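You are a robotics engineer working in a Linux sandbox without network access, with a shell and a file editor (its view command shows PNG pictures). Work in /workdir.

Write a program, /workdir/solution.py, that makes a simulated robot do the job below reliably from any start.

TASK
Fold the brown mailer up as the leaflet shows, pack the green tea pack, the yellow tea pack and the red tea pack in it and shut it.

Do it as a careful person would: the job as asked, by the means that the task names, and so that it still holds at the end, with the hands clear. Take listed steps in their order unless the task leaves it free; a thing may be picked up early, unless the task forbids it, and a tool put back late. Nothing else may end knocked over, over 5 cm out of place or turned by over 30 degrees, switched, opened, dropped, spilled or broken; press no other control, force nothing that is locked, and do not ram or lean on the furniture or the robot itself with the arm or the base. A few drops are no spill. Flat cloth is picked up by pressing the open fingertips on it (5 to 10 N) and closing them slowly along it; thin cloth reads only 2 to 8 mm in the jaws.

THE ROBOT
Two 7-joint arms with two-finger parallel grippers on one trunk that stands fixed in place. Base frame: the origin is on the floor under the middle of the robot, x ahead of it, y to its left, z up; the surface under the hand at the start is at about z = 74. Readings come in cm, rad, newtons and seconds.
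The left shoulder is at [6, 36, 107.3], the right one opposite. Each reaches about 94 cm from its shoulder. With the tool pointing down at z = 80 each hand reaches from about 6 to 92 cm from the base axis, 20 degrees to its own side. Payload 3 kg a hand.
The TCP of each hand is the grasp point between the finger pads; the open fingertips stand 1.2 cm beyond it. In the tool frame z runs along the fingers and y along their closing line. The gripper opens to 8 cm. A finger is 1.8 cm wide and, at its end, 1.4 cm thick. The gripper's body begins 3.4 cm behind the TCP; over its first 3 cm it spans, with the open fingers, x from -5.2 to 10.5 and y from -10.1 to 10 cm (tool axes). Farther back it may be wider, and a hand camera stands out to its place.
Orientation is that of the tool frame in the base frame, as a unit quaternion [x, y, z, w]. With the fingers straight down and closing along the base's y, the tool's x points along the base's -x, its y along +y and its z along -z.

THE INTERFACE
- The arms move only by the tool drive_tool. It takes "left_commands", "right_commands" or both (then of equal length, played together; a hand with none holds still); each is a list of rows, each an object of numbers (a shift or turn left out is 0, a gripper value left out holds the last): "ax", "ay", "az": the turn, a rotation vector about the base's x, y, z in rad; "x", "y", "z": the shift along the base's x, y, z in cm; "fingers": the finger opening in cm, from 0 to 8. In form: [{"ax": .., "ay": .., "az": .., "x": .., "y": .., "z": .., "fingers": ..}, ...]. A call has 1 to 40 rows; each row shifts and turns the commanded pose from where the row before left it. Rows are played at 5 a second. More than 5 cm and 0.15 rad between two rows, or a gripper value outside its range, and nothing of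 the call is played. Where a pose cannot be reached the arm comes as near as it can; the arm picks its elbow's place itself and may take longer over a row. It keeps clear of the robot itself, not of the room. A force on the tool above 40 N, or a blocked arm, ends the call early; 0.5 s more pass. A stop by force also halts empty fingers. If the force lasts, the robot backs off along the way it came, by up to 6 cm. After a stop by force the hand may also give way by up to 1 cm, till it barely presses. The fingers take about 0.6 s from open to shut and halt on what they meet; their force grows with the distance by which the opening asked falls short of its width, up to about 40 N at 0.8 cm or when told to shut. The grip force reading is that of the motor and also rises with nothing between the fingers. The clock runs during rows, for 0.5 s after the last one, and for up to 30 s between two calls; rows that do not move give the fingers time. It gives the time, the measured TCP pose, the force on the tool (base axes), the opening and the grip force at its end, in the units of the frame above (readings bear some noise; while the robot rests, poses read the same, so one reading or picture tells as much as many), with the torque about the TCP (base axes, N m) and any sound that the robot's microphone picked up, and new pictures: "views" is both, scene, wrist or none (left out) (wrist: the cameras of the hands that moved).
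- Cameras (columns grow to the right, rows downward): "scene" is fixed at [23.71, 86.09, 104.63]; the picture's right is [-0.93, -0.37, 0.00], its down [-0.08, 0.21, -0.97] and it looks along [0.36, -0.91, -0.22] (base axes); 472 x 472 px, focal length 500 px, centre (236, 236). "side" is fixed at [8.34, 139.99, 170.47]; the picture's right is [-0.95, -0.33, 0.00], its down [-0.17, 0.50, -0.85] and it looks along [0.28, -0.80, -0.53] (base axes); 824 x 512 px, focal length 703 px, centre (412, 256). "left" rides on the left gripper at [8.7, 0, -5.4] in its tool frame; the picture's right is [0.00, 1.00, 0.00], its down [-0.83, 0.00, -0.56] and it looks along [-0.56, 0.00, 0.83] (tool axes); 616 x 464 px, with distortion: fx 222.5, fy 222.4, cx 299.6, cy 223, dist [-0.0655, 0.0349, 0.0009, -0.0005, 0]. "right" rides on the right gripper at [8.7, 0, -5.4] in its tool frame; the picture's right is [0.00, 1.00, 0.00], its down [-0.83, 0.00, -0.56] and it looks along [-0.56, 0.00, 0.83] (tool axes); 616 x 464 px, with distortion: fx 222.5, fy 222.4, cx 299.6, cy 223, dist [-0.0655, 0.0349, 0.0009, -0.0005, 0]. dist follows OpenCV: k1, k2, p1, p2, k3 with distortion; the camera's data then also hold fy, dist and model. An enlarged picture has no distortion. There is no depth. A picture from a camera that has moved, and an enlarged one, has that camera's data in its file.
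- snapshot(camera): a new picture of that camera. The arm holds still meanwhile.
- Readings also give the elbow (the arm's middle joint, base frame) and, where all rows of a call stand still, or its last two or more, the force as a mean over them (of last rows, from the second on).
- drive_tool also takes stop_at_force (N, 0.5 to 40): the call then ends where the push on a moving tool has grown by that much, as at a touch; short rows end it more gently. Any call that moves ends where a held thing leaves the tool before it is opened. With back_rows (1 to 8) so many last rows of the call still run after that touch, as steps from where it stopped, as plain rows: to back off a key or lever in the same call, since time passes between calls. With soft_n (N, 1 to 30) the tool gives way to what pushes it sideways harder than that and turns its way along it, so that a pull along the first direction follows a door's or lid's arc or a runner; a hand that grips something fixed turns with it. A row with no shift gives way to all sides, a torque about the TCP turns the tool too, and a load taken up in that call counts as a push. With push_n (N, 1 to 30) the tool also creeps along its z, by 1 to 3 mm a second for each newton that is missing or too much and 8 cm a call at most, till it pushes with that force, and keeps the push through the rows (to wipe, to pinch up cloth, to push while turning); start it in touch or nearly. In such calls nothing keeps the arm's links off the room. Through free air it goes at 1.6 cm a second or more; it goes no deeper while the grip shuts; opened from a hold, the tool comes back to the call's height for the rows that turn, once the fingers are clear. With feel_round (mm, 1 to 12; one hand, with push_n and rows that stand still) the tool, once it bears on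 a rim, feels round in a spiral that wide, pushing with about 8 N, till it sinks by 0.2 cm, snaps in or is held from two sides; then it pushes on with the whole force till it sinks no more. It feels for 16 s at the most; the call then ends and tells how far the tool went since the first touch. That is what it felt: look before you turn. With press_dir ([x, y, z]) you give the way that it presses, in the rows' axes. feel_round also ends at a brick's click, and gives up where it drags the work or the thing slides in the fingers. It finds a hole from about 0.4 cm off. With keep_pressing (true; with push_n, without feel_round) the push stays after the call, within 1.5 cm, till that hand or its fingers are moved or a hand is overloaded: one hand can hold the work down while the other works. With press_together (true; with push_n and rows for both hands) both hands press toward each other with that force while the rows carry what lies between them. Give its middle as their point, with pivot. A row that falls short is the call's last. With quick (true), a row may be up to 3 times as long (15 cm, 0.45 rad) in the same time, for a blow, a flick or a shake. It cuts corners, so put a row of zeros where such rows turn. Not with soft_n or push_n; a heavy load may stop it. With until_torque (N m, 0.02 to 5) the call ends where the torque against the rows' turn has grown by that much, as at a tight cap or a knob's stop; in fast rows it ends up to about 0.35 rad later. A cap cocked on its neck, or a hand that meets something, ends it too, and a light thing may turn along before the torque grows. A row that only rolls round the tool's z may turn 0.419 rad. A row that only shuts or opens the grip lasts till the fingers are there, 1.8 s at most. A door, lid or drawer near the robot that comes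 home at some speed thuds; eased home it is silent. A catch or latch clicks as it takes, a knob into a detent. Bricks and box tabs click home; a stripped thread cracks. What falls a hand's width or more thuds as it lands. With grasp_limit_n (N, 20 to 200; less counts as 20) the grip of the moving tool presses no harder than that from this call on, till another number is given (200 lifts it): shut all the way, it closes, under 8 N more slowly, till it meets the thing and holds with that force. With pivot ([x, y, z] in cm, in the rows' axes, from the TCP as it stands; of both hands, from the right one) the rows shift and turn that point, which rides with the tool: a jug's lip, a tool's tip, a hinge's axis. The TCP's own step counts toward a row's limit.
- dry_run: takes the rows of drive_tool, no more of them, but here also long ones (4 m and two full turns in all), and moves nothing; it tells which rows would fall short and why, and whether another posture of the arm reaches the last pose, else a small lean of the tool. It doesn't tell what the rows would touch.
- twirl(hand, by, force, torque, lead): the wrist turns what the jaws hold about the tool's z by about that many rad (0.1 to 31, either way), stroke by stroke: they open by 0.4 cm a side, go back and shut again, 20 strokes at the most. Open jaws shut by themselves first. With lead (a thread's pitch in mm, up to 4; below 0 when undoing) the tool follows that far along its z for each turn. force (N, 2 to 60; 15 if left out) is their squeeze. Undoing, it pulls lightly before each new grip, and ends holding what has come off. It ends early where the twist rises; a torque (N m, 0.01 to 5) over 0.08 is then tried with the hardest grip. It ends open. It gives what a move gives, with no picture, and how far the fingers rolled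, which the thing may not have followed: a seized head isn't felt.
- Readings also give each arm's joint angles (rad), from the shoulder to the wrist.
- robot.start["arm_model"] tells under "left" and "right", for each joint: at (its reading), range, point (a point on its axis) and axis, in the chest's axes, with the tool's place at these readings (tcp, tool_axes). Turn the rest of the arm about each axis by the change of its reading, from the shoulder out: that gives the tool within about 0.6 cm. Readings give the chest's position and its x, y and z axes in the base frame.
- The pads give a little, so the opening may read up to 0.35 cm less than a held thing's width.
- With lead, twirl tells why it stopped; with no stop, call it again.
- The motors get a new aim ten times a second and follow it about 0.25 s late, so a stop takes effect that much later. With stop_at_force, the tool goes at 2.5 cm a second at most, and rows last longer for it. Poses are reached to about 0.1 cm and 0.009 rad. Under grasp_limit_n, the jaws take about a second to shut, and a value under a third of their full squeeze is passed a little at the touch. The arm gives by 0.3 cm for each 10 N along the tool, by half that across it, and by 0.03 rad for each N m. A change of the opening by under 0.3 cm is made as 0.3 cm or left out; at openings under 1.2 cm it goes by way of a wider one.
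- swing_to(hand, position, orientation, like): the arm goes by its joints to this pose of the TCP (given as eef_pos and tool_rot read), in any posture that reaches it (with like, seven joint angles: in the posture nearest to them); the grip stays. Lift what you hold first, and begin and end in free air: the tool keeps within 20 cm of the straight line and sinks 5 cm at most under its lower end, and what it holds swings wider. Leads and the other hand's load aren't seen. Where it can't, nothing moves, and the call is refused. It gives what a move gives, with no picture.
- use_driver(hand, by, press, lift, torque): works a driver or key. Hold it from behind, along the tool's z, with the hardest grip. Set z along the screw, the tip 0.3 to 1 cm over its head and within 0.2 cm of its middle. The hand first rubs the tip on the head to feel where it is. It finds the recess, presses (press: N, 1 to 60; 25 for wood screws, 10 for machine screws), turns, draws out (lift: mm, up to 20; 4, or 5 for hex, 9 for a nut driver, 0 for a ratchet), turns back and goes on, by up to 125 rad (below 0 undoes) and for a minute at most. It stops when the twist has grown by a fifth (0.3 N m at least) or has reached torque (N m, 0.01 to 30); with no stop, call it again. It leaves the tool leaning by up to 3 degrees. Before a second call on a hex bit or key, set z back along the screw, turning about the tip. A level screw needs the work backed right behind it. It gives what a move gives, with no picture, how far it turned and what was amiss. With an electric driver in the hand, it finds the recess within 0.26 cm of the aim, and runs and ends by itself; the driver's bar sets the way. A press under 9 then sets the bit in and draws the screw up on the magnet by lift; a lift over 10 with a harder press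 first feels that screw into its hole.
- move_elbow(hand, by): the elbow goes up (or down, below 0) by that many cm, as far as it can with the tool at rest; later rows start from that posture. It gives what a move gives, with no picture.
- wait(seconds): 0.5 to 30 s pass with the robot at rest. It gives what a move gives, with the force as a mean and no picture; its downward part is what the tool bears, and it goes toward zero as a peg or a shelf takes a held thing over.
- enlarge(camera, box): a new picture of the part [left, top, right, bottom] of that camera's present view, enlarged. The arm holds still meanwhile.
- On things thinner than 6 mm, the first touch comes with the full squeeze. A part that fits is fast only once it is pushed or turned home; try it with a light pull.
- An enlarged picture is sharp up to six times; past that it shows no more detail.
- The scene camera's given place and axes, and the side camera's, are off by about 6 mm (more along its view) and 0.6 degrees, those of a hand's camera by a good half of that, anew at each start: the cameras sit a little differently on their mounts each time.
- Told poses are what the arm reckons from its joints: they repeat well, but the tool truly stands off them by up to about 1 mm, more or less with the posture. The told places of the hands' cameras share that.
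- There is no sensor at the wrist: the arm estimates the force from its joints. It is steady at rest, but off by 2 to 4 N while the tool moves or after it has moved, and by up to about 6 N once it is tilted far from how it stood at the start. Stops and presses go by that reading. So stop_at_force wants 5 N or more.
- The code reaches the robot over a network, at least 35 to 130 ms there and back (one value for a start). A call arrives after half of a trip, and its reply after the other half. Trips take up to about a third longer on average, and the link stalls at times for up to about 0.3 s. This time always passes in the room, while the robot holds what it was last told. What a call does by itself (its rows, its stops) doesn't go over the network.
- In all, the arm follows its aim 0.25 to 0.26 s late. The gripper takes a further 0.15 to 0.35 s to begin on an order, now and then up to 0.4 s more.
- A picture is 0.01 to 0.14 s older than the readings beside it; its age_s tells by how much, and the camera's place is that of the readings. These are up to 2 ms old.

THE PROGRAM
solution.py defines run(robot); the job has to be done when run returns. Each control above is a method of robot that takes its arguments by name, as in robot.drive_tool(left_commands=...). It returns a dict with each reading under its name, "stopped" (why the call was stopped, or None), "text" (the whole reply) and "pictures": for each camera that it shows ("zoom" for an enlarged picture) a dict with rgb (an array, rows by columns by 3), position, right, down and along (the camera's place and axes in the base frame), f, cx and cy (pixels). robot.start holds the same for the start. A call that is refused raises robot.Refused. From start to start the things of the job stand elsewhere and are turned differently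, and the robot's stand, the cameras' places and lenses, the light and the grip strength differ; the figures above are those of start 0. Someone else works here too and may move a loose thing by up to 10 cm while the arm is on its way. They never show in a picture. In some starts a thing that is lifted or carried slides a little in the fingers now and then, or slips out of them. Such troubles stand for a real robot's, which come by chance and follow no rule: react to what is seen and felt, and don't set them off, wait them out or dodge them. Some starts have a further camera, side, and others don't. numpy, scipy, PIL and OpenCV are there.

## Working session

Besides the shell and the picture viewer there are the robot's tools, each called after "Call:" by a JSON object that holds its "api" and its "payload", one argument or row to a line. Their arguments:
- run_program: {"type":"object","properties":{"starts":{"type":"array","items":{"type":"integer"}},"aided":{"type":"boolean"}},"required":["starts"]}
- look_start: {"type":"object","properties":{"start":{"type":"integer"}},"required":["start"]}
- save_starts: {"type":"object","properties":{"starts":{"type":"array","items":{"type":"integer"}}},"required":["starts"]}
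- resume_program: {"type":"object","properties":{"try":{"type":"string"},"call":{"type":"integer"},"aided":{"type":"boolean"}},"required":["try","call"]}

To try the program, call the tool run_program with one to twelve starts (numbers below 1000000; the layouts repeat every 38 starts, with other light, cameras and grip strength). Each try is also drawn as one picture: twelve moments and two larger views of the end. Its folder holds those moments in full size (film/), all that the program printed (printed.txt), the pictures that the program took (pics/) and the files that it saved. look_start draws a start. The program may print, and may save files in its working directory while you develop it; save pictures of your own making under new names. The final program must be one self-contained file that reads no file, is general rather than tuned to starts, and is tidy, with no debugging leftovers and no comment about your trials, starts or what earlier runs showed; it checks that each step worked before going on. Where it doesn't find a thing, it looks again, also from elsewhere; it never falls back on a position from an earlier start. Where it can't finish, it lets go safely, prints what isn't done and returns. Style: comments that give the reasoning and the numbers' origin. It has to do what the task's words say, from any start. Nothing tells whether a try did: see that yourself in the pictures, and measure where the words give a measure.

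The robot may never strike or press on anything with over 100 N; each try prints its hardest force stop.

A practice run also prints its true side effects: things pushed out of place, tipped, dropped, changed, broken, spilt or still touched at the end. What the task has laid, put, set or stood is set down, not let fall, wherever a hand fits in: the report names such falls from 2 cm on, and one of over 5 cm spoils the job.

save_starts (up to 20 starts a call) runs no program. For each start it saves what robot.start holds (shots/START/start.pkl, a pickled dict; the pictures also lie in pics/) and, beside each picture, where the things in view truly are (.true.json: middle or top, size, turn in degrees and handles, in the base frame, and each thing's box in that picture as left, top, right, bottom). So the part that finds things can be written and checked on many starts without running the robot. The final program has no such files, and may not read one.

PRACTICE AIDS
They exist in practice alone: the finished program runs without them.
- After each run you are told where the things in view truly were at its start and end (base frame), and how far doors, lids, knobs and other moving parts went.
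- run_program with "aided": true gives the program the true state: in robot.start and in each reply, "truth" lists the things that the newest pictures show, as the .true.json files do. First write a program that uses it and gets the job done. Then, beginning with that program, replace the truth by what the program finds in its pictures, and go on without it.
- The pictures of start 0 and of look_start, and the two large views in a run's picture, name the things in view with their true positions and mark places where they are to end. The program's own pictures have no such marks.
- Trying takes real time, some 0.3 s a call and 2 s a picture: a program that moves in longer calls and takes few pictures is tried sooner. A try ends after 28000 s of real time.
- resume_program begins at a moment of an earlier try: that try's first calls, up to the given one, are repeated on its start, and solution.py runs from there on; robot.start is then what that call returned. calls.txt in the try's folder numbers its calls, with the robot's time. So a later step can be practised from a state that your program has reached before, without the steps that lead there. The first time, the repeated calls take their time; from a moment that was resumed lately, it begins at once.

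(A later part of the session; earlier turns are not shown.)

Call:
{"api": "run_program", "payload": {
  "starts": [1024,1025,1026,1027,1028,1029,1030,1031,1032,1033,1034,1035]
}}

```text
start 1024: the program ran to its end; ended at 982 s after 483 calls; force stops 0; side effects: none; picture: runs/135_start1024/film.png
truly, at the start (base frame, cm): brown mailer middle [62.9, -0.9, 74.1], turned -33.0 degrees; green tea pack middle [46.9, 22.6, 75.5], turned -153.0 degrees; brown mailer inside top [63.1, -0.6, 74.3], turned -33.0 degrees; yellow tea pack middle [56.6, -28.3, 75.5], turned -94.0 degrees; red tea pack middle [48.4, -25.6, 75.5], turned 8.0 degrees; brown mailer left lid wing middle [63.3, 19.7, 74.1], turned to 0.0 degrees (shut 90.0, open 0.0); brown mailer left back ear middle [57.4, 12.9, 74.1], turned to 0.0 degrees (shut 90.0, open 0.0); brown mailer lid middle [72.4, 13.7, 74.1], turned to -0.0 degrees (shut 90.0, open 0.0); brown mailer back wall middle [67.7, 6.5, 74.1], turned to -0.0 degrees (shut 90.0, open 0.0); brown mailer tuck flap middle [76.9, 20.7, 74.1], turned to -0.0 degrees (shut 90.0, open 0.0); brown mailer left outer wall middle [52.2, 6.0, 74.1], turned to -0.0 degrees (shut 90.0, open 0.0); brown mailer front wall middle [58.1, -8.3, 74.1], turned to 0.0 degrees (shut 90.0, open 0.0); brown mailer left wall top middle [49.4, 7.8, 74.1], turned to 0.0 degrees (shut 90.0, open 0.0); brown mailer left inner wall middle [46.8, 9.5, 74.1], turned to 0.0 degrees (shut 90.0, open 0.0); brown mailer right front ear middle [68.3, -14.8, 74.1], turned to -0.0 degrees (shut 90.0, open 0.0); brown mailer right lid wing middle [81.5, 7.9, 74.1], turned to 0.0 degrees (shut 90.0, open 0.0)
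truly, at the end (base frame, cm): brown mailer middle [53.1, -1.4, 74.1], turned -105.0 degrees; green tea pack middle [54.9, 4.3, 75.8], turned -105.0 degrees; brown mailer inside top [53.5, -1.5, 74.3], turned -105.0 degrees; yellow tea pack middle [53.6, 0.4, 75.8], turned -105.0 degrees; red tea pack middle [52.2, -5.5, 75.8], turned -104.0 degrees; brown mailer right wall top middle [50.7, -10.6, 80.0], turned to 89.4 degrees (shut 90.0, open 0.0); brown mailer right outer wall middle [50.6, -10.9, 77.1], turned to 89.5 degrees (shut 90.0, open 0.0); brown mailer left wall top middle [55.5, 7.8, 80.0], turned to 88.0 degrees (shut 90.0, open 0.0); brown mailer right back ear middle [53.8, -11.4, 76.9], turned to 89.5 degrees (shut 90.0, open 0.0); brown mailer right lid wing middle [50.9, -9.6, 77.7], turned to 95.8 degrees (shut 90.0, open 0.0); brown mailer right inner wall middle [50.8, -10.2, 77.1], turned to 89.9 degrees (shut 90.0, open 0.0); brown mailer right front ear middle [47.5, -9.7, 77.0], turned to 89.5 degrees (shut 90.0, open 0.0); brown mailer left front ear middle [52.3, 8.7, 77.0], turned to 89.5 degrees (shut 90.0, open 0.0); brown mailer left outer wall middle [55.6, 8.2, 77.1], turned to 89.5 degrees (shut 90.0, open 0.0); brown mailer left lid wing middle [55.3, 7.0, 77.7], turned to 92.5 degrees (shut 90.0, open 0.0); brown mailer left inner wall middle [55.4, 7.5, 77.1], turned to 91.2 degrees (shut 90.0, open 0.0)
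truly, parts that move: brown mailer left lid wing turns from 90 (shut) to 0 (open) degrees: 0 at the start, 0 to 157.8 on the way, 92.5 at the end; brown mailer left back ear turns from 90 (shut) to 0 (open) degrees: 0 at the start, 0 to 158.4 on the way, 89.5 at the end; brown mailer lid turns from 90 (shut) to 0 (open) degrees: -0 at the start, -1.8 to 90 on the way, 90 at the end; brown mailer back wall turns from 90 (shut) to 0 (open) degrees: -0 at the start, -0 to 91.3 on the way, 91 at the end; brown mailer tuck flap turns from 90 (shut) to 0 (open) degrees: -0 at the start, -0.6 to 111.7 on the way, 89.6 at the end; brown mailer left outer wall turns from 90 (shut) to 0 (open) degrees: -0 at the start, -0 to 90 on the way, 89.5 at the end; brown mailer front wall turns from 90 (shut) to 0 (open) degrees: 0 at the start, 0 to 91.8 on the way, 89.3 at the end; brown mailer left wall top turns from 90 (shut) to 0 (open) degrees: 0 at the start, 0 to 89.2 on the way, 88 at the end
Trying again, as stopped in row 5 (right hand): the held thing left the tool; the commanded pose is now the measured one.
The mailer is folded, packed and shut.

start 1025: the program ran to its end; ended at 897 s after 463 calls; force stops 0; side effects: none; picture: runs/135_start1025/film.png
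truly, at the start (base frame, cm): brown mailer middle [50.9, 3.3, 74.1], turned -103.0 degrees; green tea pack middle [61.3, 31.0, 75.5], turned -157.0 degrees; brown mailer inside top [51.3, 3.2, 74.3], turned -103.0 degrees; yellow tea pack middle [42.2, -29.5, 75.5], turned 114.0 degrees; red tea pack middle [59.2, -21.1, 75.5], turned 106.0 degrees; brown mailer left inner wall middle [55.2, 22.0, 74.1], turned to 0.0 degrees (shut 90.0, open 0.0); brown mailer left wall top middle [54.5, 18.9, 74.1], turned to 0.0 degrees (shut 90.0, open 0.0); brown mailer left outer wall middle [53.8, 15.7, 74.1], turned to -0.0 degrees (shut 90.0, open 0.0); brown mailer left front ear middle [45.2, 17.0, 74.1], turned to -0.0 degrees (shut 90.0, open 0.0); brown mailer right inner wall middle [46.7, -15.4, 74.1], turned to 0.0 degrees (shut 90.0, open 0.0); brown mailer right wall top middle [47.4, -12.3, 74.1], turned to 0.0 degrees (shut 90.0, open 0.0); brown mailer left back ear middle [62.1, 13.1, 74.1], turned to 0.0 degrees (shut 90.0, open 0.0); brown mailer right back ear middle [56.7, -10.5, 74.1], turned to 0.0 degrees (shut 90.0, open 0.0); brown mailer right outer wall middle [48.1, -9.2, 74.1], turned to -0.0 degrees (shut 90.0, open 0.0); brown mailer right lid wing middle [65.7, -11.2, 74.1], turned to 0.0 degrees (shut 90.0, open 0.0); brown mailer right front ear middle [39.8, -6.6, 74.1], turned to -0.0 degrees (shut 90.0, open 0.0)
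truly, at the end (base frame, cm): brown mailer middle [53.0, -1.1, 74.1], turned -106.0 degrees; green tea pack middle [54.8, 4.6, 75.8], turned -107.0 degrees; brown mailer inside top [53.4, -1.2, 74.3], turned -106.0 degrees; yellow tea pack middle [53.6, 0.7, 75.8], turned 73.0 degrees; red tea pack middle [51.8, -5.1, 75.8], turned 74.0 degrees; brown mailer right wall top middle [50.3, -10.2, 80.0], turned to 88.3 degrees (shut 90.0, open 0.0); brown mailer left wall top middle [55.7, 8.1, 80.0], turned to 88.3 degrees (shut 90.0, open 0.0); brown mailer right outer wall middle [50.3, -10.5, 77.1], turned to 89.5 degrees (shut 90.0, open 0.0); brown mailer right back ear middle [53.4, -11.1, 76.9], turned to 89.5 degrees (shut 90.0, open 0.0); brown mailer right lid wing middle [50.5, -9.3, 77.8], turned to 93.1 degrees (shut 90.0, open 0.0); brown mailer right inner wall middle [50.5, -9.8, 77.1], turned to 91.0 degrees (shut 90.0, open 0.0); brown mailer right front ear middle [47.2, -9.2, 77.0], turned to 89.5 degrees (shut 90.0, open 0.0); brown mailer left front ear middle [52.5, 9.0, 77.0], turned to 89.5 degrees (shut 90.0, open 0.0); brown mailer left outer wall middle [55.8, 8.4, 77.1], turned to 89.5 degrees (shut 90.0, open 0.0); brown mailer left lid wing middle [55.4, 7.2, 77.8], turned to 92.4 degrees (shut 90.0, open 0.0); brown mailer left inner wall middle [55.6, 7.7, 77.1], turned to 91.0 degrees (shut 90.0, open 0.0)
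truly, parts that move: brown mailer left inner wall turns from 90 (shut) to 0 (open) degrees: 0 at the start, 0 to 108.1 on the way, 91 at the end; brown mailer left wall top turns from 90 (shut) to 0 (open) degrees: 0 at the start, 0 to 91.5 on the way, 88.3 at the end; brown mailer left outer wall turns from 90 (shut) to 0 (open) degrees: -0 at the start, -0 to 90 on the way, 89.5 at the end; brown mailer left front ear turns from 90 (shut) to 0 (open) degrees: -0 at the start, -0.8 to 158.8 on the way, 89.5 at the end; brown mailer right inner wall turns from 90 (shut) to 0 (open) degrees: 0 at the start, 0 to 110.5 on the way, 91 at the end; brown mailer right wall top turns from 90 (shut) to 0 (open) degrees: 0 at the start, 0 to 89.9 on the way, 88.3 at the end; brown mailer left back ear turns from 90 (shut) to 0 (open) degrees: 0 at the start, 0 to 155.9 on the way, 89.5 at the end; brown mailer right back ear turns from 90 (shut) to 0 (open) degrees: 0 at the start, 0 to 157 on the way, 89.5 at the end
Trying again, as the right hand has not got the yellow pack by its middle.
The mailer is folded, packed and shut.

start 1026: the program ran to its end; ended at 971 s after 474 calls; force stops 0; side effects: none; picture: runs/135_start1026/film.png
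truly, at the start (base frame, cm): brown mailer middle [56.0, -0.2, 74.1], turned -36.0 degrees; green tea pack middle [53.7, 36.0, 75.5], turned 163.0 degrees; brown mailer inside top [56.2, 0.1, 74.3], turned -36.0 degrees; yellow tea pack middle [65.0, -27.3, 75.5], turned -21.0 degrees; red tea pack middle [50.8, -28.4, 75.5], turned 60.0 degrees; brown mailer left lid wing middle [57.6, 20.4, 74.1], turned to 0.0 degrees (shut 90.0, open 0.0); brown mailer left back ear middle [51.3, 14.0, 74.1], turned to 0.0 degrees (shut 90.0, open 0.0); brown mailer lid middle [66.3, 13.9, 74.1], turned to -0.0 degrees (shut 90.0, open 0.0); brown mailer tuck flap middle [71.2, 20.5, 74.1], turned to -0.0 degrees (shut 90.0, open 0.0); brown mailer back wall middle [61.2, 6.9, 74.1], turned to -0.0 degrees (shut 90.0, open 0.0); brown mailer left outer wall middle [45.7, 7.4, 74.1], turned to -0.0 degrees (shut 90.0, open 0.0); brown mailer left wall top middle [43.1, 9.3, 74.1], turned to 0.0 degrees (shut 90.0, open 0.0); brown mailer left inner wall middle [40.5, 11.1, 74.1], turned to 0.0 degrees (shut 90.0, open 0.0); brown mailer right lid wing middle [75.1, 7.6, 74.1], turned to 0.0 degrees (shut 90.0, open 0.0); brown mailer right front ear middle [60.6, -14.3, 74.1], turned to -0.0 degrees (shut 90.0, open 0.0); brown mailer right back ear middle [70.9, -0.4, 74.1], turned to 0.0 degrees (shut 90.0, open 0.0)
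truly, at the end (base frame, cm): brown mailer middle [54.2, -0.3, 74.1], turned -103.0 degrees; green tea pack middle [55.5, 5.5, 75.8], turned -103.0 degrees; brown mailer inside top [54.6, -0.3, 74.3], turned -103.0 degrees; yellow tea pack middle [54.1, 1.6, 75.8], turned -103.0 degrees; red tea pack middle [52.8, -4.2, 75.8], turned 77.0 degrees; brown mailer right wall top middle [52.0, -9.5, 80.0], turned to 89.4 degrees (shut 90.0, open 0.0); brown mailer left wall top middle [56.3, 9.0, 80.0], turned to 89.2 degrees (shut 90.0, open 0.0); brown mailer right outer wall middle [51.9, -9.8, 77.1], turned to 89.5 degrees (shut 90.0, open 0.0); brown mailer right lid wing middle [52.2, -8.6, 77.6], turned to 92.5 degrees (shut 90.0, open 0.0); brown mailer right back ear middle [55.2, -10.2, 76.9], turned to 89.5 degrees (shut 90.0, open 0.0); brown mailer left front ear middle [53.1, 9.8, 77.0], turned to 89.5 degrees (shut 90.0, open 0.0); brown mailer right inner wall middle [52.1, -9.2, 77.1], turned to 89.9 degrees (shut 90.0, open 0.0); brown mailer right front ear middle [48.8, -8.8, 77.0], turned to 89.5 degrees (shut 90.0, open 0.0); brown mailer left outer wall middle [56.4, 9.3, 77.1], turned to 89.5 degrees (shut 90.0, open 0.0); brown mailer left lid wing middle [56.1, 8.2, 77.6], turned to 91.9 degrees (shut 90.0, open 0.0); brown mailer left inner wall middle [56.2, 8.7, 77.1], turned to 90.1 degrees (shut 90.0, open 0.0)
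truly, parts that move: brown mailer left lid wing turns from 90 (shut) to 0 (open) degrees: 0 at the start, 0 to 157.2 on the way, 91.9 at the end; brown mailer left back ear turns from 90 (shut) to 0 (open) degrees: 0 at the start, 0 to 158.2 on the way, 89.5 at the end; brown mailer lid turns from 90 (shut) to 0 (open) degrees: -0 at the start, -1.7 to 90.6 on the way, 90.6 at the end; brown mailer tuck flap turns from 90 (shut) to 0 (open) degrees: -0 at the start, -0.5 to 112.2 on the way, 89 at the end; brown mailer back wall turns from 90 (shut) to 0 (open) degrees: -0 at the start, -0 to 91.3 on the way, 91.2 at the end; brown mailer left outer wall turns from 90 (shut) to 0 (open) degrees: -0 at the start, -0 to 90.2 on the way, 89.5 at the end; brown mailer left wall top turns from 90 (shut) to 0 (open) degrees: 0 at the start, 0 to 95.1 on the way, 89.2 at the end; brown mailer left inner wall turns from 90 (shut) to 0 (open) degrees: 0 at the start, 0 to 106.4 on the way, 90.1 at the end
The mailer is folded, packed and shut.

start 1027: the program ran to its end; ended at 918 s after 472 calls; force stops 0; side effects: none; picture: runs/135_start1027/film.png
truly, at the start (base frame, cm): brown mailer middle [47.0, -4.7, 74.1], turned -88.0 degrees; green tea pack middle [62.0, 18.1, 75.5], turned -130.0 degrees; brown mailer inside top [47.4, -4.7, 74.3], turned -88.0 degrees; yellow tea pack middle [37.3, -37.8, 75.5], turned -11.0 degrees; red tea pack middle [64.0, -23.4, 75.5], turned 84.0 degrees; brown mailer left back ear middle [55.2, 7.8, 74.1], turned to 0.0 degrees (shut 90.0, open 0.0); brown mailer left lid wing middle [64.1, 6.8, 74.1], turned to 0.0 degrees (shut 90.0, open 0.0); brown mailer left wall top middle [46.4, 11.3,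 74.1], turned to 0.0 degrees (shut 90.0, open 0.0); brown mailer left outer wall middle [46.5, 8.1, 74.1], turned to -0.0 degrees (shut 90.0, open 0.0); brown mailer left inner wall middle [46.2, 14.5, 74.1], turned to 0.0 degrees (shut 90.0, open 0.0); brown mailer back wall middle [55.8, -4.3, 74.1], turned to -0.0 degrees (shut 90.0, open 0.0); brown mailer right inner wall middle [47.7, -23.8, 74.1], turned to 0.0 degrees (shut 90.0, open 0.0); brown mailer lid middle [64.4, -4.0, 74.1], turned to -0.0 degrees (shut 90.0, open 0.0); brown mailer right wall top middle [47.6, -20.7, 74.1], turned to 0.0 degrees (shut 90.0, open 0.0); brown mailer tuck flap middle [72.7, -3.7, 74.1], turned to -0.0 degrees (shut 90.0, open 0.0); brown mailer right outer wall middle [47.5, -17.4, 74.1], turned to -0.0 degrees (shut 90.0, open 0.0)
truly, at the end (base frame, cm): brown mailer middle [50.9, -1.1, 74.1], turned -106.0 degrees; green tea pack middle [52.4, 4.0, 75.8], turned -106.0 degrees; brown mailer inside top [51.3, -1.2, 74.3], turned -106.0 degrees; yellow tea pack middle [51.2, 0.2, 75.8], turned -106.0 degrees; red tea pack middle [49.9, -5.4, 75.8], turned 73.0 degrees; brown mailer right wall top middle [48.3, -10.2, 80.0], turned to 88.6 degrees (shut 90.0, open 0.0); brown mailer left wall top middle [53.6, 8.0, 80.0], turned to 89.0 degrees (shut 90.0, open 0.0); brown mailer right back ear middle [51.4, -11.1, 76.9], turned to 89.5 degrees (shut 90.0, open 0.0); brown mailer right outer wall middle [48.2, -10.5, 77.1], turned to 89.5 degrees (shut 90.0, open 0.0); brown mailer right lid wing middle [48.5, -9.3, 77.7], turned to 93.0 degrees (shut 90.0, open 0.0); brown mailer right inner wall middle [48.4, -9.9, 77.1], turned to 90.6 degrees (shut 90.0, open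 0.0); brown mailer left front ear middle [50.4, 9.0, 77.0], turned to 89.5 degrees (shut 90.0, open 0.0); brown mailer right front ear middle [45.1, -9.3, 77.0], turned to 89.5 degrees (shut 90.0, open 0.0); brown mailer left outer wall middle [53.7, 8.4, 77.1], turned to 89.5 degrees (shut 90.0, open 0.0); brown mailer left lid wing middle [53.3, 7.1, 77.7], turned to 93.7 degrees (shut 90.0, open 0.0); brown mailer left inner wall middle [53.5, 7.7, 77.1], turned to 90.3 degrees (shut 90.0, open 0.0)
truly, parts that move: brown mailer left back ear turns from 90 (shut) to 0 (open) degrees: 0 at the start, 0 to 159.2 on the way, 89.5 at the end; brown mailer left lid wing turns from 90 (shut) to 0 (open) degrees: 0 at the start, 0 to 159.8 on the way, 93.7 at the end; brown mailer left wall top turns from 90 (shut) to 0 (open) degrees: 0 at the start, 0 to 92.9 on the way, 89 at the end; brown mailer left outer wall turns from 90 (shut) to 0 (open) degrees: -0 at the start, -0 to 89.9 on the way, 89.5 at the end; brown mailer left inner wall turns from 90 (shut) to 0 (open) degrees: 0 at the start, 0 to 108.6 on the way, 90.3 at the end; brown mailer back wall turns from 90 (shut) to 0 (open) degrees: -0 at the start, -0 to 91.3 on the way, 91.1 at the end; brown mailer right inner wall turns from 90 (shut) to 0 (open) degrees: 0 at the start, 0 to 109.1 on the way, 90.6 at the end; brown mailer lid turns from 90 (shut) to 0 (open) degrees: -0 at the start, -1.9 to 90.4 on the way, 90.4 at the end
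The mailer is folded, packed and shut.

start 1028: the program ran to its end; ended at 861 s after 419 calls; force stops 0; side effects: none; picture: runs/135_start1028/film.png
truly, at the start (base frame, cm): brown mailer middle [57.8, -6.9, 74.1], turned -73.0 degrees; green tea pack middle [75.3, 31.0, 75.5], turned -166.0 degrees; brown mailer inside top [58.2, -6.7, 74.3], turned -73.0 degrees; yellow tea pack middle [55.8, -36.3, 75.5], turned -166.0 degrees; red tea pack middle [66.4, -42.2, 75.5], turned -144.0 degrees; brown mailer left inner wall middle [52.3, 11.5, 74.1], turned to 0.0 degrees (shut 90.0, open 0.0); brown mailer left wall top middle [53.2, 8.5, 74.1], turned to 0.0 degrees (shut 90.0, open 0.0); brown mailer left outer wall middle [54.1, 5.4, 74.1], turned to -0.0 degrees (shut 90.0, open 0.0); brown mailer left front ear middle [46.0, 2.3, 74.1], turned to -0.0 degrees (shut 90.0, open 0.0); brown mailer left back ear middle [62.6, 7.2, 74.1], turned to 0.0 degrees (shut 90.0, open 0.0); brown mailer right front ear middle [52.9, -20.9, 74.1], turned to -0.0 degrees (shut 90.0, open 0.0); brown mailer right inner wall middle [63.3, -25.2, 74.1], turned to 0.0 degrees (shut 90.0, open 0.0); brown mailer right wall top middle [62.4, -22.2, 74.1], turned to 0.0 degrees (shut 90.0, open 0.0); brown mailer right outer wall middle [61.4, -19.1, 74.1], turned to -0.0 degrees (shut 90.0, open 0.0); brown mailer left lid wing middle [71.5, 8.6, 74.1], turned to 0.0 degrees (shut 90.0, open 0.0); brown mailer front wall middle [49.4, -9.4, 74.1], turned to 0.0 degrees (shut 90.0, open 0.0)
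truly, at the end (base frame, cm): brown mailer middle [54.6, -0.8, 74.1], turned -102.0 degrees; green tea pack middle [55.8, 5.0, 75.8], turned -103.0 degrees; brown mailer inside top [55.0, -0.9, 74.3], turned -102.0 degrees; yellow tea pack middle [54.9, 1.0, 75.8], turned 77.0 degrees; red tea pack middle [53.7, -4.9, 75.8], turned -102.0 degrees; brown mailer right wall top middle [52.6, -10.1, 80.0], turned to 88.3 degrees (shut 90.0, open 0.0); brown mailer left wall top middle [56.7, 8.5, 80.0], turned to 88.4 degrees (shut 90.0, open 0.0); brown mailer right outer wall middle [52.5, -10.5, 77.1], turned to 89.5 degrees (shut 90.0, open 0.0); brown mailer right lid wing middle [52.7, -9.2, 77.7], turned to 92.2 degrees (shut 90.0, open 0.0); brown mailer right inner wall middle [52.7, -9.8, 77.1], turned to 91.0 degrees (shut 90.0, open 0.0); brown mailer right back ear middle [55.7, -10.8, 76.9], turned to 89.5 degrees (shut 90.0, open 0.0); brown mailer right front ear middle [49.3, -9.4, 77.0], turned to 89.5 degrees (shut 90.0, open 0.0); brown mailer left front ear middle [53.4, 9.2, 77.0], turned to 89.5 degrees (shut 90.0, open 0.0); brown mailer left outer wall middle [56.8, 8.8, 77.1], turned to 89.5 degrees (shut 90.0, open 0.0); brown mailer left lid wing middle [56.4, 7.5, 77.7], turned to 94.5 degrees (shut 90.0, open 0.0); brown mailer left inner wall middle [56.6, 8.1, 77.1], turned to 90.9 degrees (shut 90.0, open 0.0)
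truly, parts that move: brown mailer left inner wall turns from 90 (shut) to 0 (open) degrees: 0 at the start, 0 to 111.3 on the way, 90.9 at the end; brown mailer left wall top turns from 90 (shut) to 0 (open) degrees: 0 at the start, 0 to 99.3 on the way, 88.4 at the end; brown mailer left outer wall turns from 90 (shut) to 0 (open) degrees: -0 at the start, -0 to 90.5 on the way, 89.5 at the end; brown mailer left front ear turns from 90 (shut) to 0 (open) degrees: -0 at the start, -0.5 to 158.6 on the way, 89.5 at the end; brown mailer left back ear turns from 90 (shut) to 0 (open) degrees: 0 at the start, 0 to 158.6 on the way, 89.5 at the end; brown mailer right front ear turns from 90 (shut) to 0 (open) degrees: -0 at the start, -0 to 156.7 on the way, 89.5 at the end; brown mailer right inner wall turns from 90 (shut) to 0 (open) degrees: 0 at the start, 0 to 106.3 on the way, 91 at the end; brown mailer right wall top turns from 90 (shut) to 0 (open) degrees: 0 at the start, 0 to 89.8 on the way, 88.3 at the end
The mailer is folded, packed and shut.

start 1029: the program ran to its end; ended at 952 s after 486 calls; force stops 1, the hardest at 40 N; side effects: none; picture: runs/135_start1029/film.png
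truly, at the start (base frame, cm): brown mailer middle [47.5, 0.8, 74.1], turned -92.0 degrees; green tea pack middle [53.7, 28.7, 75.5], turned -91.0 degrees; brown mailer inside top [47.9, 0.8, 74.3], turned -92.0 degrees; yellow tea pack middle [42.1, -27.5, 75.5], turned 102.0 degrees; red tea pack middle [55.7, -27.3, 75.5], turned -172.0 degrees; brown mailer left lid wing middle [65.5, 11.0, 74.1], turned to 0.0 degrees (shut 90.0, open 0.0); brown mailer left back ear middle [56.6, 12.6, 74.1], turned to 0.0 degrees (shut 90.0, open 0.0); leaflet middle [87.5, 6.8, 87.3], turned -92.0 degrees; brown mailer right inner wall middle [46.7, -18.3, 74.1], turned to 0.0 degrees (shut 90.0, open 0.0); brown mailer lid middle [64.9, 0.1, 74.1], turned to -0.0 degrees (shut 90.0, open 0.0); brown mailer right wall top middle [46.9, -15.2, 74.1], turned to 0.0 degrees (shut 90.0, open 0.0); brown mailer tuck flap middle [73.2, -0.2, 74.1], turned to -0.0 degrees (shut 90.0, open 0.0); brown mailer right back ear middle [55.7, -11.6, 74.1], turned to 0.0 degrees (shut 90.0, open 0.0); brown mailer back wall middle [56.3, 0.5, 74.1], turned to -0.0 degrees (shut 90.0, open 0.0); brown mailer right outer wall middle [47.0, -11.9, 74.1], turned to -0.0 degrees (shut 90.0, open 0.0); brown mailer left wall top middle [48.1, 16.8, 74.1], turned to 0.0 degrees (shut 90.0, open 0.0)
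truly, at the end (base frame, cm): brown mailer middle [49.9, -1.2, 74.1], turned -106.0 degrees; green tea pack middle [51.2, 4.0, 75.8], turned -107.0 degrees; brown mailer inside top [50.3, -1.3, 74.3], turned -106.0 degrees; yellow tea pack middle [50.4, 0.0, 75.8], turned 74.0 degrees; red tea pack middle [49.0, -5.4, 75.8], turned 73.0 degrees; brown mailer right wall top middle [47.2, -10.4, 80.0], turned to 89.3 degrees (shut 90.0, open 0.0); brown mailer left wall top middle [52.6, 7.9, 80.0], turned to 88.8 degrees (shut 90.0, open 0.0); brown mailer right back ear middle [50.3, -11.3, 76.9], turned to 89.5 degrees (shut 90.0, open 0.0); brown mailer right outer wall middle [47.1, -10.7, 77.1], turned to 89.5 degrees (shut 90.0, open 0.0); brown mailer right lid wing middle [47.4, -9.5, 77.7], turned to 91.2 degrees (shut 90.0, open 0.0); brown mailer right inner wall middle [47.3, -10.0, 77.1], turned to 90.0 degrees (shut 90.0, open 0.0); brown mailer left front ear middle [49.4, 8.8, 77.0], turned to 89.5 degrees (shut 90.0, open 0.0); brown mailer right front ear middle [44.0, -9.4, 77.0], turned to 89.5 degrees (shut 90.0, open 0.0); brown mailer left outer wall middle [52.7, 8.2, 77.1], turned to 89.5 degrees (shut 90.0, open 0.0); brown mailer left lid wing middle [52.2, 7.1, 77.7], turned to 92.0 degrees (shut 90.0, open 0.0); brown mailer left inner wall middle [52.5, 7.5, 77.1], turned to 90.4 degrees (shut 90.0, open 0.0)
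truly, parts that move: brown mailer left lid wing turns from 90 (shut) to 0 (open) degrees: 0 at the start, 0 to 157.1 on the way, 92 at the end; brown mailer left back ear turns from 90 (shut) to 0 (open) degrees: 0 at the start, 0 to 159 on the way, 89.5 at the end; brown mailer right inner wall turns from 90 (shut) to 0 (open) degrees: 0 at the start, 0 to 112 on the way, 90 at the end; brown mailer lid turns from 90 (shut) to 0 (open) degrees: -0 at the start, -1.9 to 89.4 on the way, 89.4 at the end; brown mailer right wall top turns from 90 (shut) to 0 (open) degrees: 0 at the start, 0 to 90.8 on the way, 89.3 at the end; brown mailer tuck flap turns from 90 (shut) to 0 (open) degrees: -0 at the start, -0.5 to 113 on the way, 90.2 at the end; brown mailer right back ear turns from 90 (shut) to 0 (open) degrees: 0 at the start, 0 to 157 on the way, 89.5 at the end; brown mailer back wall turns from 90 (shut) to 0 (open) degrees: -0 at the start, -0 to 91.3 on the way, 91.3 at the end
Trying again, as stopped in row 4 (right hand): the force on the tool passed its limit at 40 N (the readings are from after the stop); the commanded pose is now the measured one.
The mailer is folded, packed and shut.

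start 1030: the program ran to its end; ended at 948 s after 451 calls; force stops 0; side effects: none; picture: runs/135_start1030/film.png
truly, at the start (base frame, cm): brown mailer middle [59.9, 7.9, 74.1], turned 1.0 degrees; green tea pack middle [45.7, 41.2, 75.5], turned -51.0 degrees; brown mailer inside top [59.9, 8.3, 74.3], turned 1.0 degrees; yellow tea pack middle [48.0, -24.5, 75.5], turned 66.0 degrees; red tea pack middle [41.0, -8.4, 75.5], turned -149.0 degrees; brown mailer left lid wing middle [48.8, 25.3, 74.1], turned to 0.0 degrees (shut 90.0, open 0.0); brown mailer left front ear middle [47.9, -0.9, 74.1], turned to -0.0 degrees (shut 90.0, open 0.0); brown mailer left back ear middle [47.7, 16.4, 74.1], turned to 0.0 degrees (shut 90.0, open 0.0); brown mailer front wall middle [60.0, -0.8, 74.1], turned to 0.0 degrees (shut 90.0, open 0.0); brown mailer lid middle [59.6, 25.4, 74.1], turned to -0.0 degrees (shut 90.0, open 0.0); brown mailer back wall middle [59.8, 16.8, 74.1], turned to -0.0 degrees (shut 90.0, open 0.0); brown mailer tuck flap middle [59.5, 33.7, 74.1], turned to -0.0 degrees (shut 90.0, open 0.0); brown mailer left outer wall middle [47.2, 7.7, 74.1], turned to -0.0 degrees (shut 90.0, open 0.0); brown mailer left wall top middle [43.9, 7.7, 74.1], turned to 0.0 degrees (shut 90.0, open 0.0); brown mailer left inner wall middle [40.7, 7.6, 74.1], turned to 0.0 degrees (shut 90.0, open 0.0); brown mailer right lid wing middle [70.5, 25.7, 74.1], turned to 0.0 degrees (shut 90.0, open 0.0)
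truly, at the end (base frame, cm): brown mailer middle [53.9, -0.6, 74.1], turned -107.0 degrees; green tea pack middle [55.4, 5.2, 75.8], turned -106.0 degrees; brown mailer inside top [54.3, -0.7, 74.3], turned -107.0 degrees; yellow tea pack middle [54.6, 1.1, 75.8], turned 73.0 degrees; red tea pack middle [52.5, -4.6, 75.8], turned 73.0 degrees; brown mailer right wall top middle [51.2, -9.7, 80.0], turned to 87.9 degrees (shut 90.0, open 0.0); brown mailer left wall top middle [56.7, 8.6, 80.0], turned to 88.6 degrees (shut 90.0, open 0.0); brown mailer right outer wall middle [51.1, -10.0, 77.1], turned to 89.5 degrees (shut 90.0, open 0.0); brown mailer right back ear middle [54.3, -10.6, 76.9], turned to 89.5 degrees (shut 90.0, open 0.0); brown mailer right lid wing middle [51.4, -8.8, 77.7], turned to 91.2 degrees (shut 90.0, open 0.0); brown mailer right inner wall middle [51.3, -9.3, 77.1], turned to 91.3 degrees (shut 90.0, open 0.0); brown mailer left front ear middle [53.5, 9.5, 77.0], turned to 89.5 degrees (shut 90.0, open 0.0); brown mailer right front ear middle [48.0, -8.7, 77.0], turned to 89.5 degrees (shut 90.0, open 0.0); brown mailer left outer wall middle [56.8, 8.9, 77.1], turned to 89.5 degrees (shut 90.0, open 0.0); brown mailer left lid wing middle [56.4, 7.7, 77.7], turned to 91.5 degrees (shut 90.0, open 0.0); brown mailer left inner wall middle [56.6, 8.2, 77.1], turned to 90.7 degrees (shut 90.0, open 0.0)
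truly, parts that move: brown mailer left lid wing turns from 90 (shut) to 0 (open) degrees: 0 at the start, 0 to 156.2 on the way, 91.5 at the end; brown mailer left front ear turns from 90 (shut) to 0 (open) degrees: -0 at the start, -0.6 to 157.1 on the way, 89.5 at the end; brown mailer left back ear turns from 90 (shut) to 0 (open) degrees: 0 at the start, 0 to 157.3 on the way, 89.5 at the end; brown mailer front wall turns from 90 (shut) to 0 (open) degrees: 0 at the start, 0 to 91.9 on the way, 89.1 at the end; brown mailer lid turns from 90 (shut) to 0 (open) degrees: -0 at the start, -1.5 to 89.4 on the way, 89.4 at the end; brown mailer back wall turns from 90 (shut) to 0 (open) degrees: -0 at the start, -0 to 91.3 on the way, 91.2 at the end; brown mailer tuck flap turns from 90 (shut) to 0 (open) degrees: -0 at the start, -0.7 to 111.7 on the way, 90.2 at the end; brown mailer left outer wall turns from 90 (shut) to 0 (open) degrees: -0 at the start, -0 to 90.5 on the way, 89.5 at the end
The mailer is folded, packed and shut.

start 1031: the program ran to its end; ended at 936 s after 450 calls; force stops 0; side effects: none; picture: runs/135_start1031/film.png
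truly, at the start (base frame, cm): brown mailer middle [60.8, 0.4, 74.1], turned 155.0 degrees; green tea pack middle [57.0, 33.6, 75.5], turned -130.0 degrees; brown mailer inside top [60.6, 0.0, 74.3], turned 155.0 degrees; yellow tea pack middle [59.2, -33.1, 75.5], turned 65.0 degrees; red tea pack middle [70.7, -33.6, 75.5], turned 85.0 degrees; brown mailer right front ear middle [53.4, 13.3, 74.1], turned to -0.0 degrees (shut 90.0, open 0.0); brown mailer tuck flap middle [50.0, -23.0, 74.1], turned to -0.0 degrees (shut 90.0, open 0.0); brown mailer left lid wing middle [63.3, -20.1, 74.1], turned to 0.0 degrees (shut 90.0, open 0.0); brown mailer right wall top middle [46.3, 7.1, 74.1], turned to 0.0 degrees (shut 90.0, open 0.0); brown mailer right inner wall middle [43.4, 8.4, 74.1], turned to 0.0 degrees (shut 90.0, open 0.0); brown mailer right outer wall middle [49.2, 5.7, 74.1], turned to -0.0 degrees (shut 90.0, open 0.0); brown mailer lid middle [53.5, -15.4, 74.1], turned to -0.0 degrees (shut 90.0, open 0.0); brown mailer front wall middle [64.5, 8.4, 74.1], turned to 0.0 degrees (shut 90.0, open 0.0); brown mailer left back ear middle [68.1, -12.5, 74.1], turned to 0.0 degrees (shut 90.0, open 0.0); brown mailer back wall middle [57.1, -7.6, 74.1], turned to -0.0 degrees (shut 90.0, open 0.0); brown mailer right back ear middle [46.2, -2.4, 74.1], turned to 0.0 degrees (shut 90.0, open 0.0)
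truly, at the end (base frame, cm): brown mailer middle [52.7, 0.0, 74.1], turned -104.0 degrees; green tea pack middle [54.1, 5.2, 75.8], turned -104.0 degrees; brown mailer inside top [53.1, -0.1, 74.3], turned -104.0 degrees; yellow tea pack middle [53.0, 1.3, 75.8], turned 76.0 degrees; red tea pack middle [51.7, -4.2, 75.8], turned 76.0 degrees; brown mailer right wall top middle [50.5, -9.3, 80.0], turned to 88.3 degrees (shut 90.0, open 0.0); brown mailer left wall top middle [55.0, 9.2, 80.0], turned to 88.8 degrees (shut 90.0, open 0.0); brown mailer left front ear middle [51.8, 10.0, 77.0], turned to 89.5 degrees (shut 90.0, open 0.0); brown mailer right outer wall middle [50.4, -9.6, 77.1], turned to 89.5 degrees (shut 90.0, open 0.0); brown mailer right back ear middle [53.6, -10.0, 76.9], turned to 89.5 degrees (shut 90.0, open 0.0); brown mailer right lid wing middle [50.7, -8.4, 77.6], turned to 90.8 degrees (shut 90.0, open 0.0); brown mailer right inner wall middle [50.6, -8.9, 77.1], turned to 91.0 degrees (shut 90.0, open 0.0); brown mailer left outer wall middle [55.1, 9.6, 77.1], turned to 89.5 degrees (shut 90.0, open 0.0); brown mailer left lid wing middle [54.8, 8.3, 77.6], turned to 93.3 degrees (shut 90.0, open 0.0); brown mailer right front ear middle [47.2, -8.4, 77.0], turned to 89.5 degrees (shut 90.0, open 0.0); brown mailer left inner wall middle [54.9, 8.9, 77.1], turned to 90.4 degrees (shut 90.0, open 0.0)
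truly, parts that move: brown mailer right front ear turns from 90 (shut) to 0 (open) degrees: -0 at the start, -0 to 153.6 on the way, 89.5 at the end; brown mailer tuck flap turns from 90 (shut) to 0 (open) degrees: -0 at the start, -0.5 to 113.9 on the way, 88.5 at the end; brown mailer left lid wing turns from 90 (shut) to 0 (open) degrees: 0 at the start, 0 to 159.3 on the way, 93.3 at the end; brown mailer right wall top turns from 90 (shut) to 0 (open) degrees: 0 at the start, 0 to 89.9 on the way, 88.3 at the end; brown mailer right inner wall turns from 90 (shut) to 0 (open) degrees: 0 at the start, 0 to 111.2 on the way, 91 at the end; brown mailer right outer wall turns from 90 (shut) to 0 (open) degrees: -0 at the start, -0 to 90.3 on the way, 89.5 at the end; brown mailer lid turns from 90 (shut) to 0 (open) degrees: -0 at the start, -1.1 to 91 on the way, 91 at the end; brown mailer front wall turns from 90 (shut) to 0 (open) degrees: 0 at the start, 0 to 91.7 on the way, 89.2 at the end
The mailer is folded, packed and shut.

start 1032: the program ran to its end; ended at 932 s after 474 calls; force stops 0; side effects: none; picture: runs/135_start1032/film.png
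truly, at the start (base frame, cm): brown mailer middle [49.6, 1.2, 74.1], turned -103.0 degrees; green tea pack middle [72.7, 20.3, 75.5], turned -153.0 degrees; brown mailer inside top [50.0, 1.1, 74.3], turned -103.0 degrees; yellow tea pack middle [58.1, -29.8, 75.5], turned 71.0 degrees; red tea pack middle [75.8, -21.1, 75.5], turned -172.0 degrees; brown mailer right lid wing middle [64.3, -13.2, 74.1], turned to 0.0 degrees (shut 90.0, open 0.0); brown mailer right back ear middle [55.4, -12.5, 74.1], turned to 0.0 degrees (shut 90.0, open 0.0); brown mailer right inner wall middle [45.3, -17.5, 74.1], turned to 0.0 degrees (shut 90.0, open 0.0); brown mailer left wall top middle [53.1, 16.8, 74.1], turned to 0.0 degrees (shut 90.0, open 0.0); brown mailer left outer wall middle [52.4, 13.6, 74.1], turned to -0.0 degrees (shut 90.0, open 0.0); brown mailer left inner wall middle [53.8, 19.9, 74.1], turned to 0.0 degrees (shut 90.0, open 0.0); brown mailer right wall top middle [46.0, -14.4, 74.1], turned to 0.0 degrees (shut 90.0, open 0.0); brown mailer left back ear middle [60.7, 11.1, 74.1], turned to 0.0 degrees (shut 90.0, open 0.0); brown mailer left front ear middle [43.8, 14.9, 74.1], turned to -0.0 degrees (shut 90.0, open 0.0); brown mailer right outer wall middle [46.8, -11.2, 74.1], turned to -0.0 degrees (shut 90.0, open 0.0); brown mailer lid middle [66.6, -2.6, 74.1], turned to -0.0 degrees (shut 90.0, open 0.0)
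truly, at the end (base frame, cm): brown mailer middle [54.0, -0.9, 74.1], turned -105.0 degrees; green tea pack middle [55.3, 4.5, 75.8], turned -105.0 degrees; brown mailer inside top [54.4, -1.0, 74.3], turned -105.0 degrees; yellow tea pack middle [54.4, 0.5, 75.8], turned 75.0 degrees; red tea pack middle [52.5, -4.8, 75.8], turned 75.0 degrees; brown mailer right wall top middle [51.6, -10.1, 80.0], turned to 88.5 degrees (shut 90.0, open 0.0); brown mailer left wall top middle [56.4, 8.3, 80.0], turned to 89.2 degrees (shut 90.0, open 0.0); brown mailer right outer wall middle [51.5, -10.4, 77.1], turned to 89.5 degrees (shut 90.0, open 0.0); brown mailer right back ear middle [54.7, -10.9, 76.9], turned to 89.5 degrees (shut 90.0, open 0.0); brown mailer right lid wing middle [51.8, -9.2, 77.6], turned to 92.7 degrees (shut 90.0, open 0.0); brown mailer right inner wall middle [51.7, -9.8, 77.1], turned to 90.7 degrees (shut 90.0, open 0.0); brown mailer right front ear middle [48.4, -9.3, 77.0], turned to 89.5 degrees (shut 90.0, open 0.0); brown mailer left front ear middle [53.2, 9.1, 77.0], turned to 89.5 degrees (shut 90.0, open 0.0); brown mailer left outer wall middle [56.5, 8.6, 77.1], turned to 89.5 degrees (shut 90.0, open 0.0); brown mailer left lid wing middle [56.2, 7.4, 77.6], turned to 92.7 degrees (shut 90.0, open 0.0); brown mailer left inner wall middle [56.3, 7.9, 77.1], turned to 90.1 degrees (shut 90.0, open 0.0)
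truly, parts that move: brown mailer right lid wing turns from 90 (shut) to 0 (open) degrees: 0 at the start, 0 to 158.2 on the way, 92.7 at the end; brown mailer right back ear turns from 90 (shut) to 0 (open) degrees: 0 at the start, 0 to 157 on the way, 89.5 at the end; brown mailer right inner wall turns from 90 (shut) to 0 (open) degrees: 0 at the start, 0 to 109.9 on the way, 90.7 at the end; brown mailer left wall top turns from 90 (shut) to 0 (open) degrees: 0 at the start, 0 to 99.3 on the way, 89.2 at the end; brown mailer left outer wall turns from 90 (shut) to 0 (open) degrees: -0 at the start, -0 to 90.4 on the way, 89.5 at the end; brown mailer left inner wall turns from 90 (shut) to 0 (open) degrees: 0 at the start, 0 to 109.4 on the way, 90.1 at the end; brown mailer right wall top turns from 90 (shut) to 0 (open) degrees: 0 at the start, 0 to 90.2 on the way, 88.5 at the end; brown mailer left back ear turns from 90 (shut) to 0 (open) degrees: 0 at the start, 0 to 157.2 on the way, 89.5 at the end
The mailer is folded, packed and shut.

start 1033: the program ran to its end; ended at 944 s after 459 calls; force stops 0; side effects: none; picture: runs/135_start1033/film.png
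truly, at the start (base frame, cm): brown mailer middle [56.6, 20.5, 74.1], turned -152.0 degrees; green tea pack middle [63.1, 47.7, 75.5], turned 19.0 degrees; brown mailer inside top [56.8, 20.2, 74.3], turned -152.0 degrees; yellow tea pack middle [50.9, -13.9, 75.5], turned -92.0 degrees; red tea pack middle [69.1, -12.7, 75.5], turned 8.0 degrees; brown mailer front wall middle [52.5, 28.3, 74.1], turned to 0.0 degrees (shut 90.0, open 0.0); brown mailer right front ear middle [41.9, 22.4, 74.1], turned to -0.0 degrees (shut 90.0, open 0.0); brown mailer left front ear middle [63.1, 33.9, 74.1], turned to -0.0 degrees (shut 90.0, open 0.0); brown mailer right outer wall middle [45.4, 14.5, 74.1], turned to -0.0 degrees (shut 90.0, open 0.0); brown mailer right wall top middle [42.6, 12.9, 74.1], turned to 0.0 degrees (shut 90.0, open 0.0); brown mailer right lid wing middle [55.5, -0.1, 74.1], turned to 0.0 degrees (shut 90.0, open 0.0); brown mailer right inner wall middle [39.8, 11.4, 74.1], turned to 0.0 degrees (shut 90.0, open 0.0); brown mailer left outer wall middle [67.8, 26.6, 74.1], turned to -0.0 degrees (shut 90.0, open 0.0); brown mailer tuck flap middle [68.9, -2.1, 74.1], turned to -0.0 degrees (shut 90.0, open 0.0); brown mailer back wall middle [60.8, 12.8, 74.1], turned to -0.0 degrees (shut 90.0, open 0.0); brown mailer left wall top middle [70.7, 28.2, 74.1], turned to 0.0 degrees (shut 90.0, open 0.0)
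truly, at the end (base frame, cm): brown mailer middle [53.4, -0.9, 74.1], turned -106.0 degrees; green tea pack middle [54.8, 4.7, 75.8], turned 75.0 degrees; brown mailer inside top [53.8, -1.0, 74.3], turned -106.0 degrees; yellow tea pack middle [54.0, 0.6, 75.8], turned -106.0 degrees; red tea pack middle [52.3, -4.9, 75.8], turned -106.0 degrees; brown mailer right wall top middle [50.8, -10.1, 80.0], turned to 89.5 degrees (shut 90.0, open 0.0); brown mailer left wall top middle [55.9, 8.3, 80.0], turned to 88.7 degrees (shut 90.0, open 0.0); brown mailer right outer wall middle [50.7, -10.4, 77.1], turned to 89.5 degrees (shut 90.0, open 0.0); brown mailer right back ear middle [53.9, -10.9, 76.9], turned to 89.5 degrees (shut 90.0, open 0.0); brown mailer right lid wing middle [51.0, -9.2, 77.6], turned to 92.0 degrees (shut 90.0, open 0.0); brown mailer right inner wall middle [50.9, -9.7, 77.1], turned to 89.8 degrees (shut 90.0, open 0.0); brown mailer right front ear middle [47.6, -9.2, 77.0], turned to 89.5 degrees (shut 90.0, open 0.0); brown mailer left front ear middle [52.7, 9.2, 77.0], turned to 89.5 degrees (shut 90.0, open 0.0); brown mailer left outer wall middle [56.0, 8.6, 77.1], turned to 89.5 degrees (shut 90.0, open 0.0); brown mailer left lid wing middle [55.7, 7.4, 77.6], turned to 92.7 degrees (shut 90.0, open 0.0); brown mailer left inner wall middle [55.8, 7.9, 77.1], turned to 90.6 degrees (shut 90.0, open 0.0)
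truly, parts that move: brown mailer front wall turns from 90 (shut) to 0 (open) degrees: 0 at the start, 0 to 91.9 on the way, 89.2 at the end; brown mailer right front ear turns from 90 (shut) to 0 (open) degrees: -0 at the start, -0 to 152.9 on the way, 89.5 at the end; brown mailer left front ear turns from 90 (shut) to 0 (open) degrees: -0 at the start, -0.5 to 157.5 on the way, 89.5 at the end; brown mailer right outer wall turns from 90 (shut) to 0 (open) degrees: -0 at the start, -0 to 90.3 on the way, 89.5 at the end; brown mailer right wall top turns from 90 (shut) to 0 (open) degrees: 0 at the start, 0 to 90.9 on the way, 89.5 at the end; brown mailer right lid wing turns from 90 (shut) to 0 (open) degrees: 0 at the start, 0 to 157.3 on the way, 92 at the end; brown mailer right inner wall turns from 90 (shut) to 0 (open) degrees: 0 at the start, 0 to 111.4 on the way, 89.8 at the end; brown mailer left outer wall turns from 90 (shut) to 0 (open) degrees: -0 at the start, -0 to 90.5 on the way, 89.5 at the end
The mailer is folded, packed and shut.

start 1034: the program ran to its end; ended at 930 s after 465 calls; force stops 0; side effects: none; picture: runs/135_start1034/film.png
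truly, at the start (base frame, cm): brown mailer middle [42.9, 9.9, 74.1], turned -97.0 degrees; green tea pack middle [60.4, 31.0, 75.5], turned 45.0 degrees; brown mailer inside top [43.3, 9.9, 74.3], turned -97.0 degrees; yellow tea pack middle [54.0, -22.5, 75.5], turned -46.0 degrees; red tea pack middle [41.6, -20.5, 75.5], turned 53.0 degrees; brown mailer left inner wall middle [45.2, 29.0, 74.1], turned to 0.0 degrees (shut 90.0, open 0.0); brown mailer left wall top middle [44.8, 25.8, 74.1], turned to 0.0 degrees (shut 90.0, open 0.0); brown mailer right inner wall middle [40.7, -9.1, 74.1], turned to 0.0 degrees (shut 90.0, open 0.0); brown mailer left outer wall middle [44.4, 22.6, 74.1], turned to -0.0 degrees (shut 90.0, open 0.0); brown mailer right back ear middle [50.1, -3.1, 74.1], turned to 0.0 degrees (shut 90.0, open 0.0); brown mailer right wall top middle [41.0, -5.9, 74.1], turned to 0.0 degrees (shut 90.0, open 0.0); brown mailer left front ear middle [35.7, 23.0, 74.1], turned to -0.0 degrees (shut 90.0, open 0.0); brown mailer left back ear middle [52.9, 20.9, 74.1], turned to 0.0 degrees (shut 90.0, open 0.0); brown mailer right lid wing middle [59.1, -2.9, 74.1], turned to 0.0 degrees (shut 90.0, open 0.0); brown mailer right outer wall middle [41.4, -2.7, 74.1], turned to -0.0 degrees (shut 90.0, open 0.0); brown mailer left lid wing middle [61.6, 18.6, 74.1], turned to 0.0 degrees (shut 90.0, open 0.0)
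truly, at the end (base frame, cm): brown mailer middle [50.3, -0.8, 74.1], turned -106.0 degrees; green tea pack middle [51.9, 4.7, 75.8], turned 74.0 degrees; brown mailer inside top [50.7, -0.9, 74.3], turned -106.0 degrees; yellow tea pack middle [50.9, 0.7, 75.8], turned -106.0 degrees; red tea pack middle [49.3, -5.0, 75.8], turned 74.0 degrees; brown mailer right wall top middle [47.7, -10.0, 80.0], turned to 87.8 degrees (shut 90.0, open 0.0); brown mailer left wall top middle [52.9, 8.3, 80.0], turned to 89.3 degrees (shut 90.0, open 0.0); brown mailer right back ear middle [50.8, -10.8, 76.9], turned to 89.5 degrees (shut 90.0, open 0.0); brown mailer right outer wall middle [47.6, -10.3, 77.1], turned to 89.5 degrees (shut 90.0, open 0.0); brown mailer right lid wing middle [47.9, -9.1, 77.6], turned to 91.8 degrees (shut 90.0, open 0.0); brown mailer right inner wall middle [47.8, -9.6, 77.1], turned to 91.5 degrees (shut 90.0, open 0.0); brown mailer left front ear middle [49.7, 9.2, 77.0], turned to 89.5 degrees (shut 90.0, open 0.0); brown mailer right front ear middle [44.5, -9.0, 77.0], turned to 89.5 degrees (shut 90.0, open 0.0); brown mailer left outer wall middle [53.0, 8.7, 77.1], turned to 89.5 degrees (shut 90.0, open 0.0); brown mailer left lid wing middle [52.7, 7.5, 77.6], turned to 92.6 degrees (shut 90.0, open 0.0); brown mailer left inner wall middle [52.8, 8.0, 77.1], turned to 90.0 degrees (shut 90.0, open 0.0)
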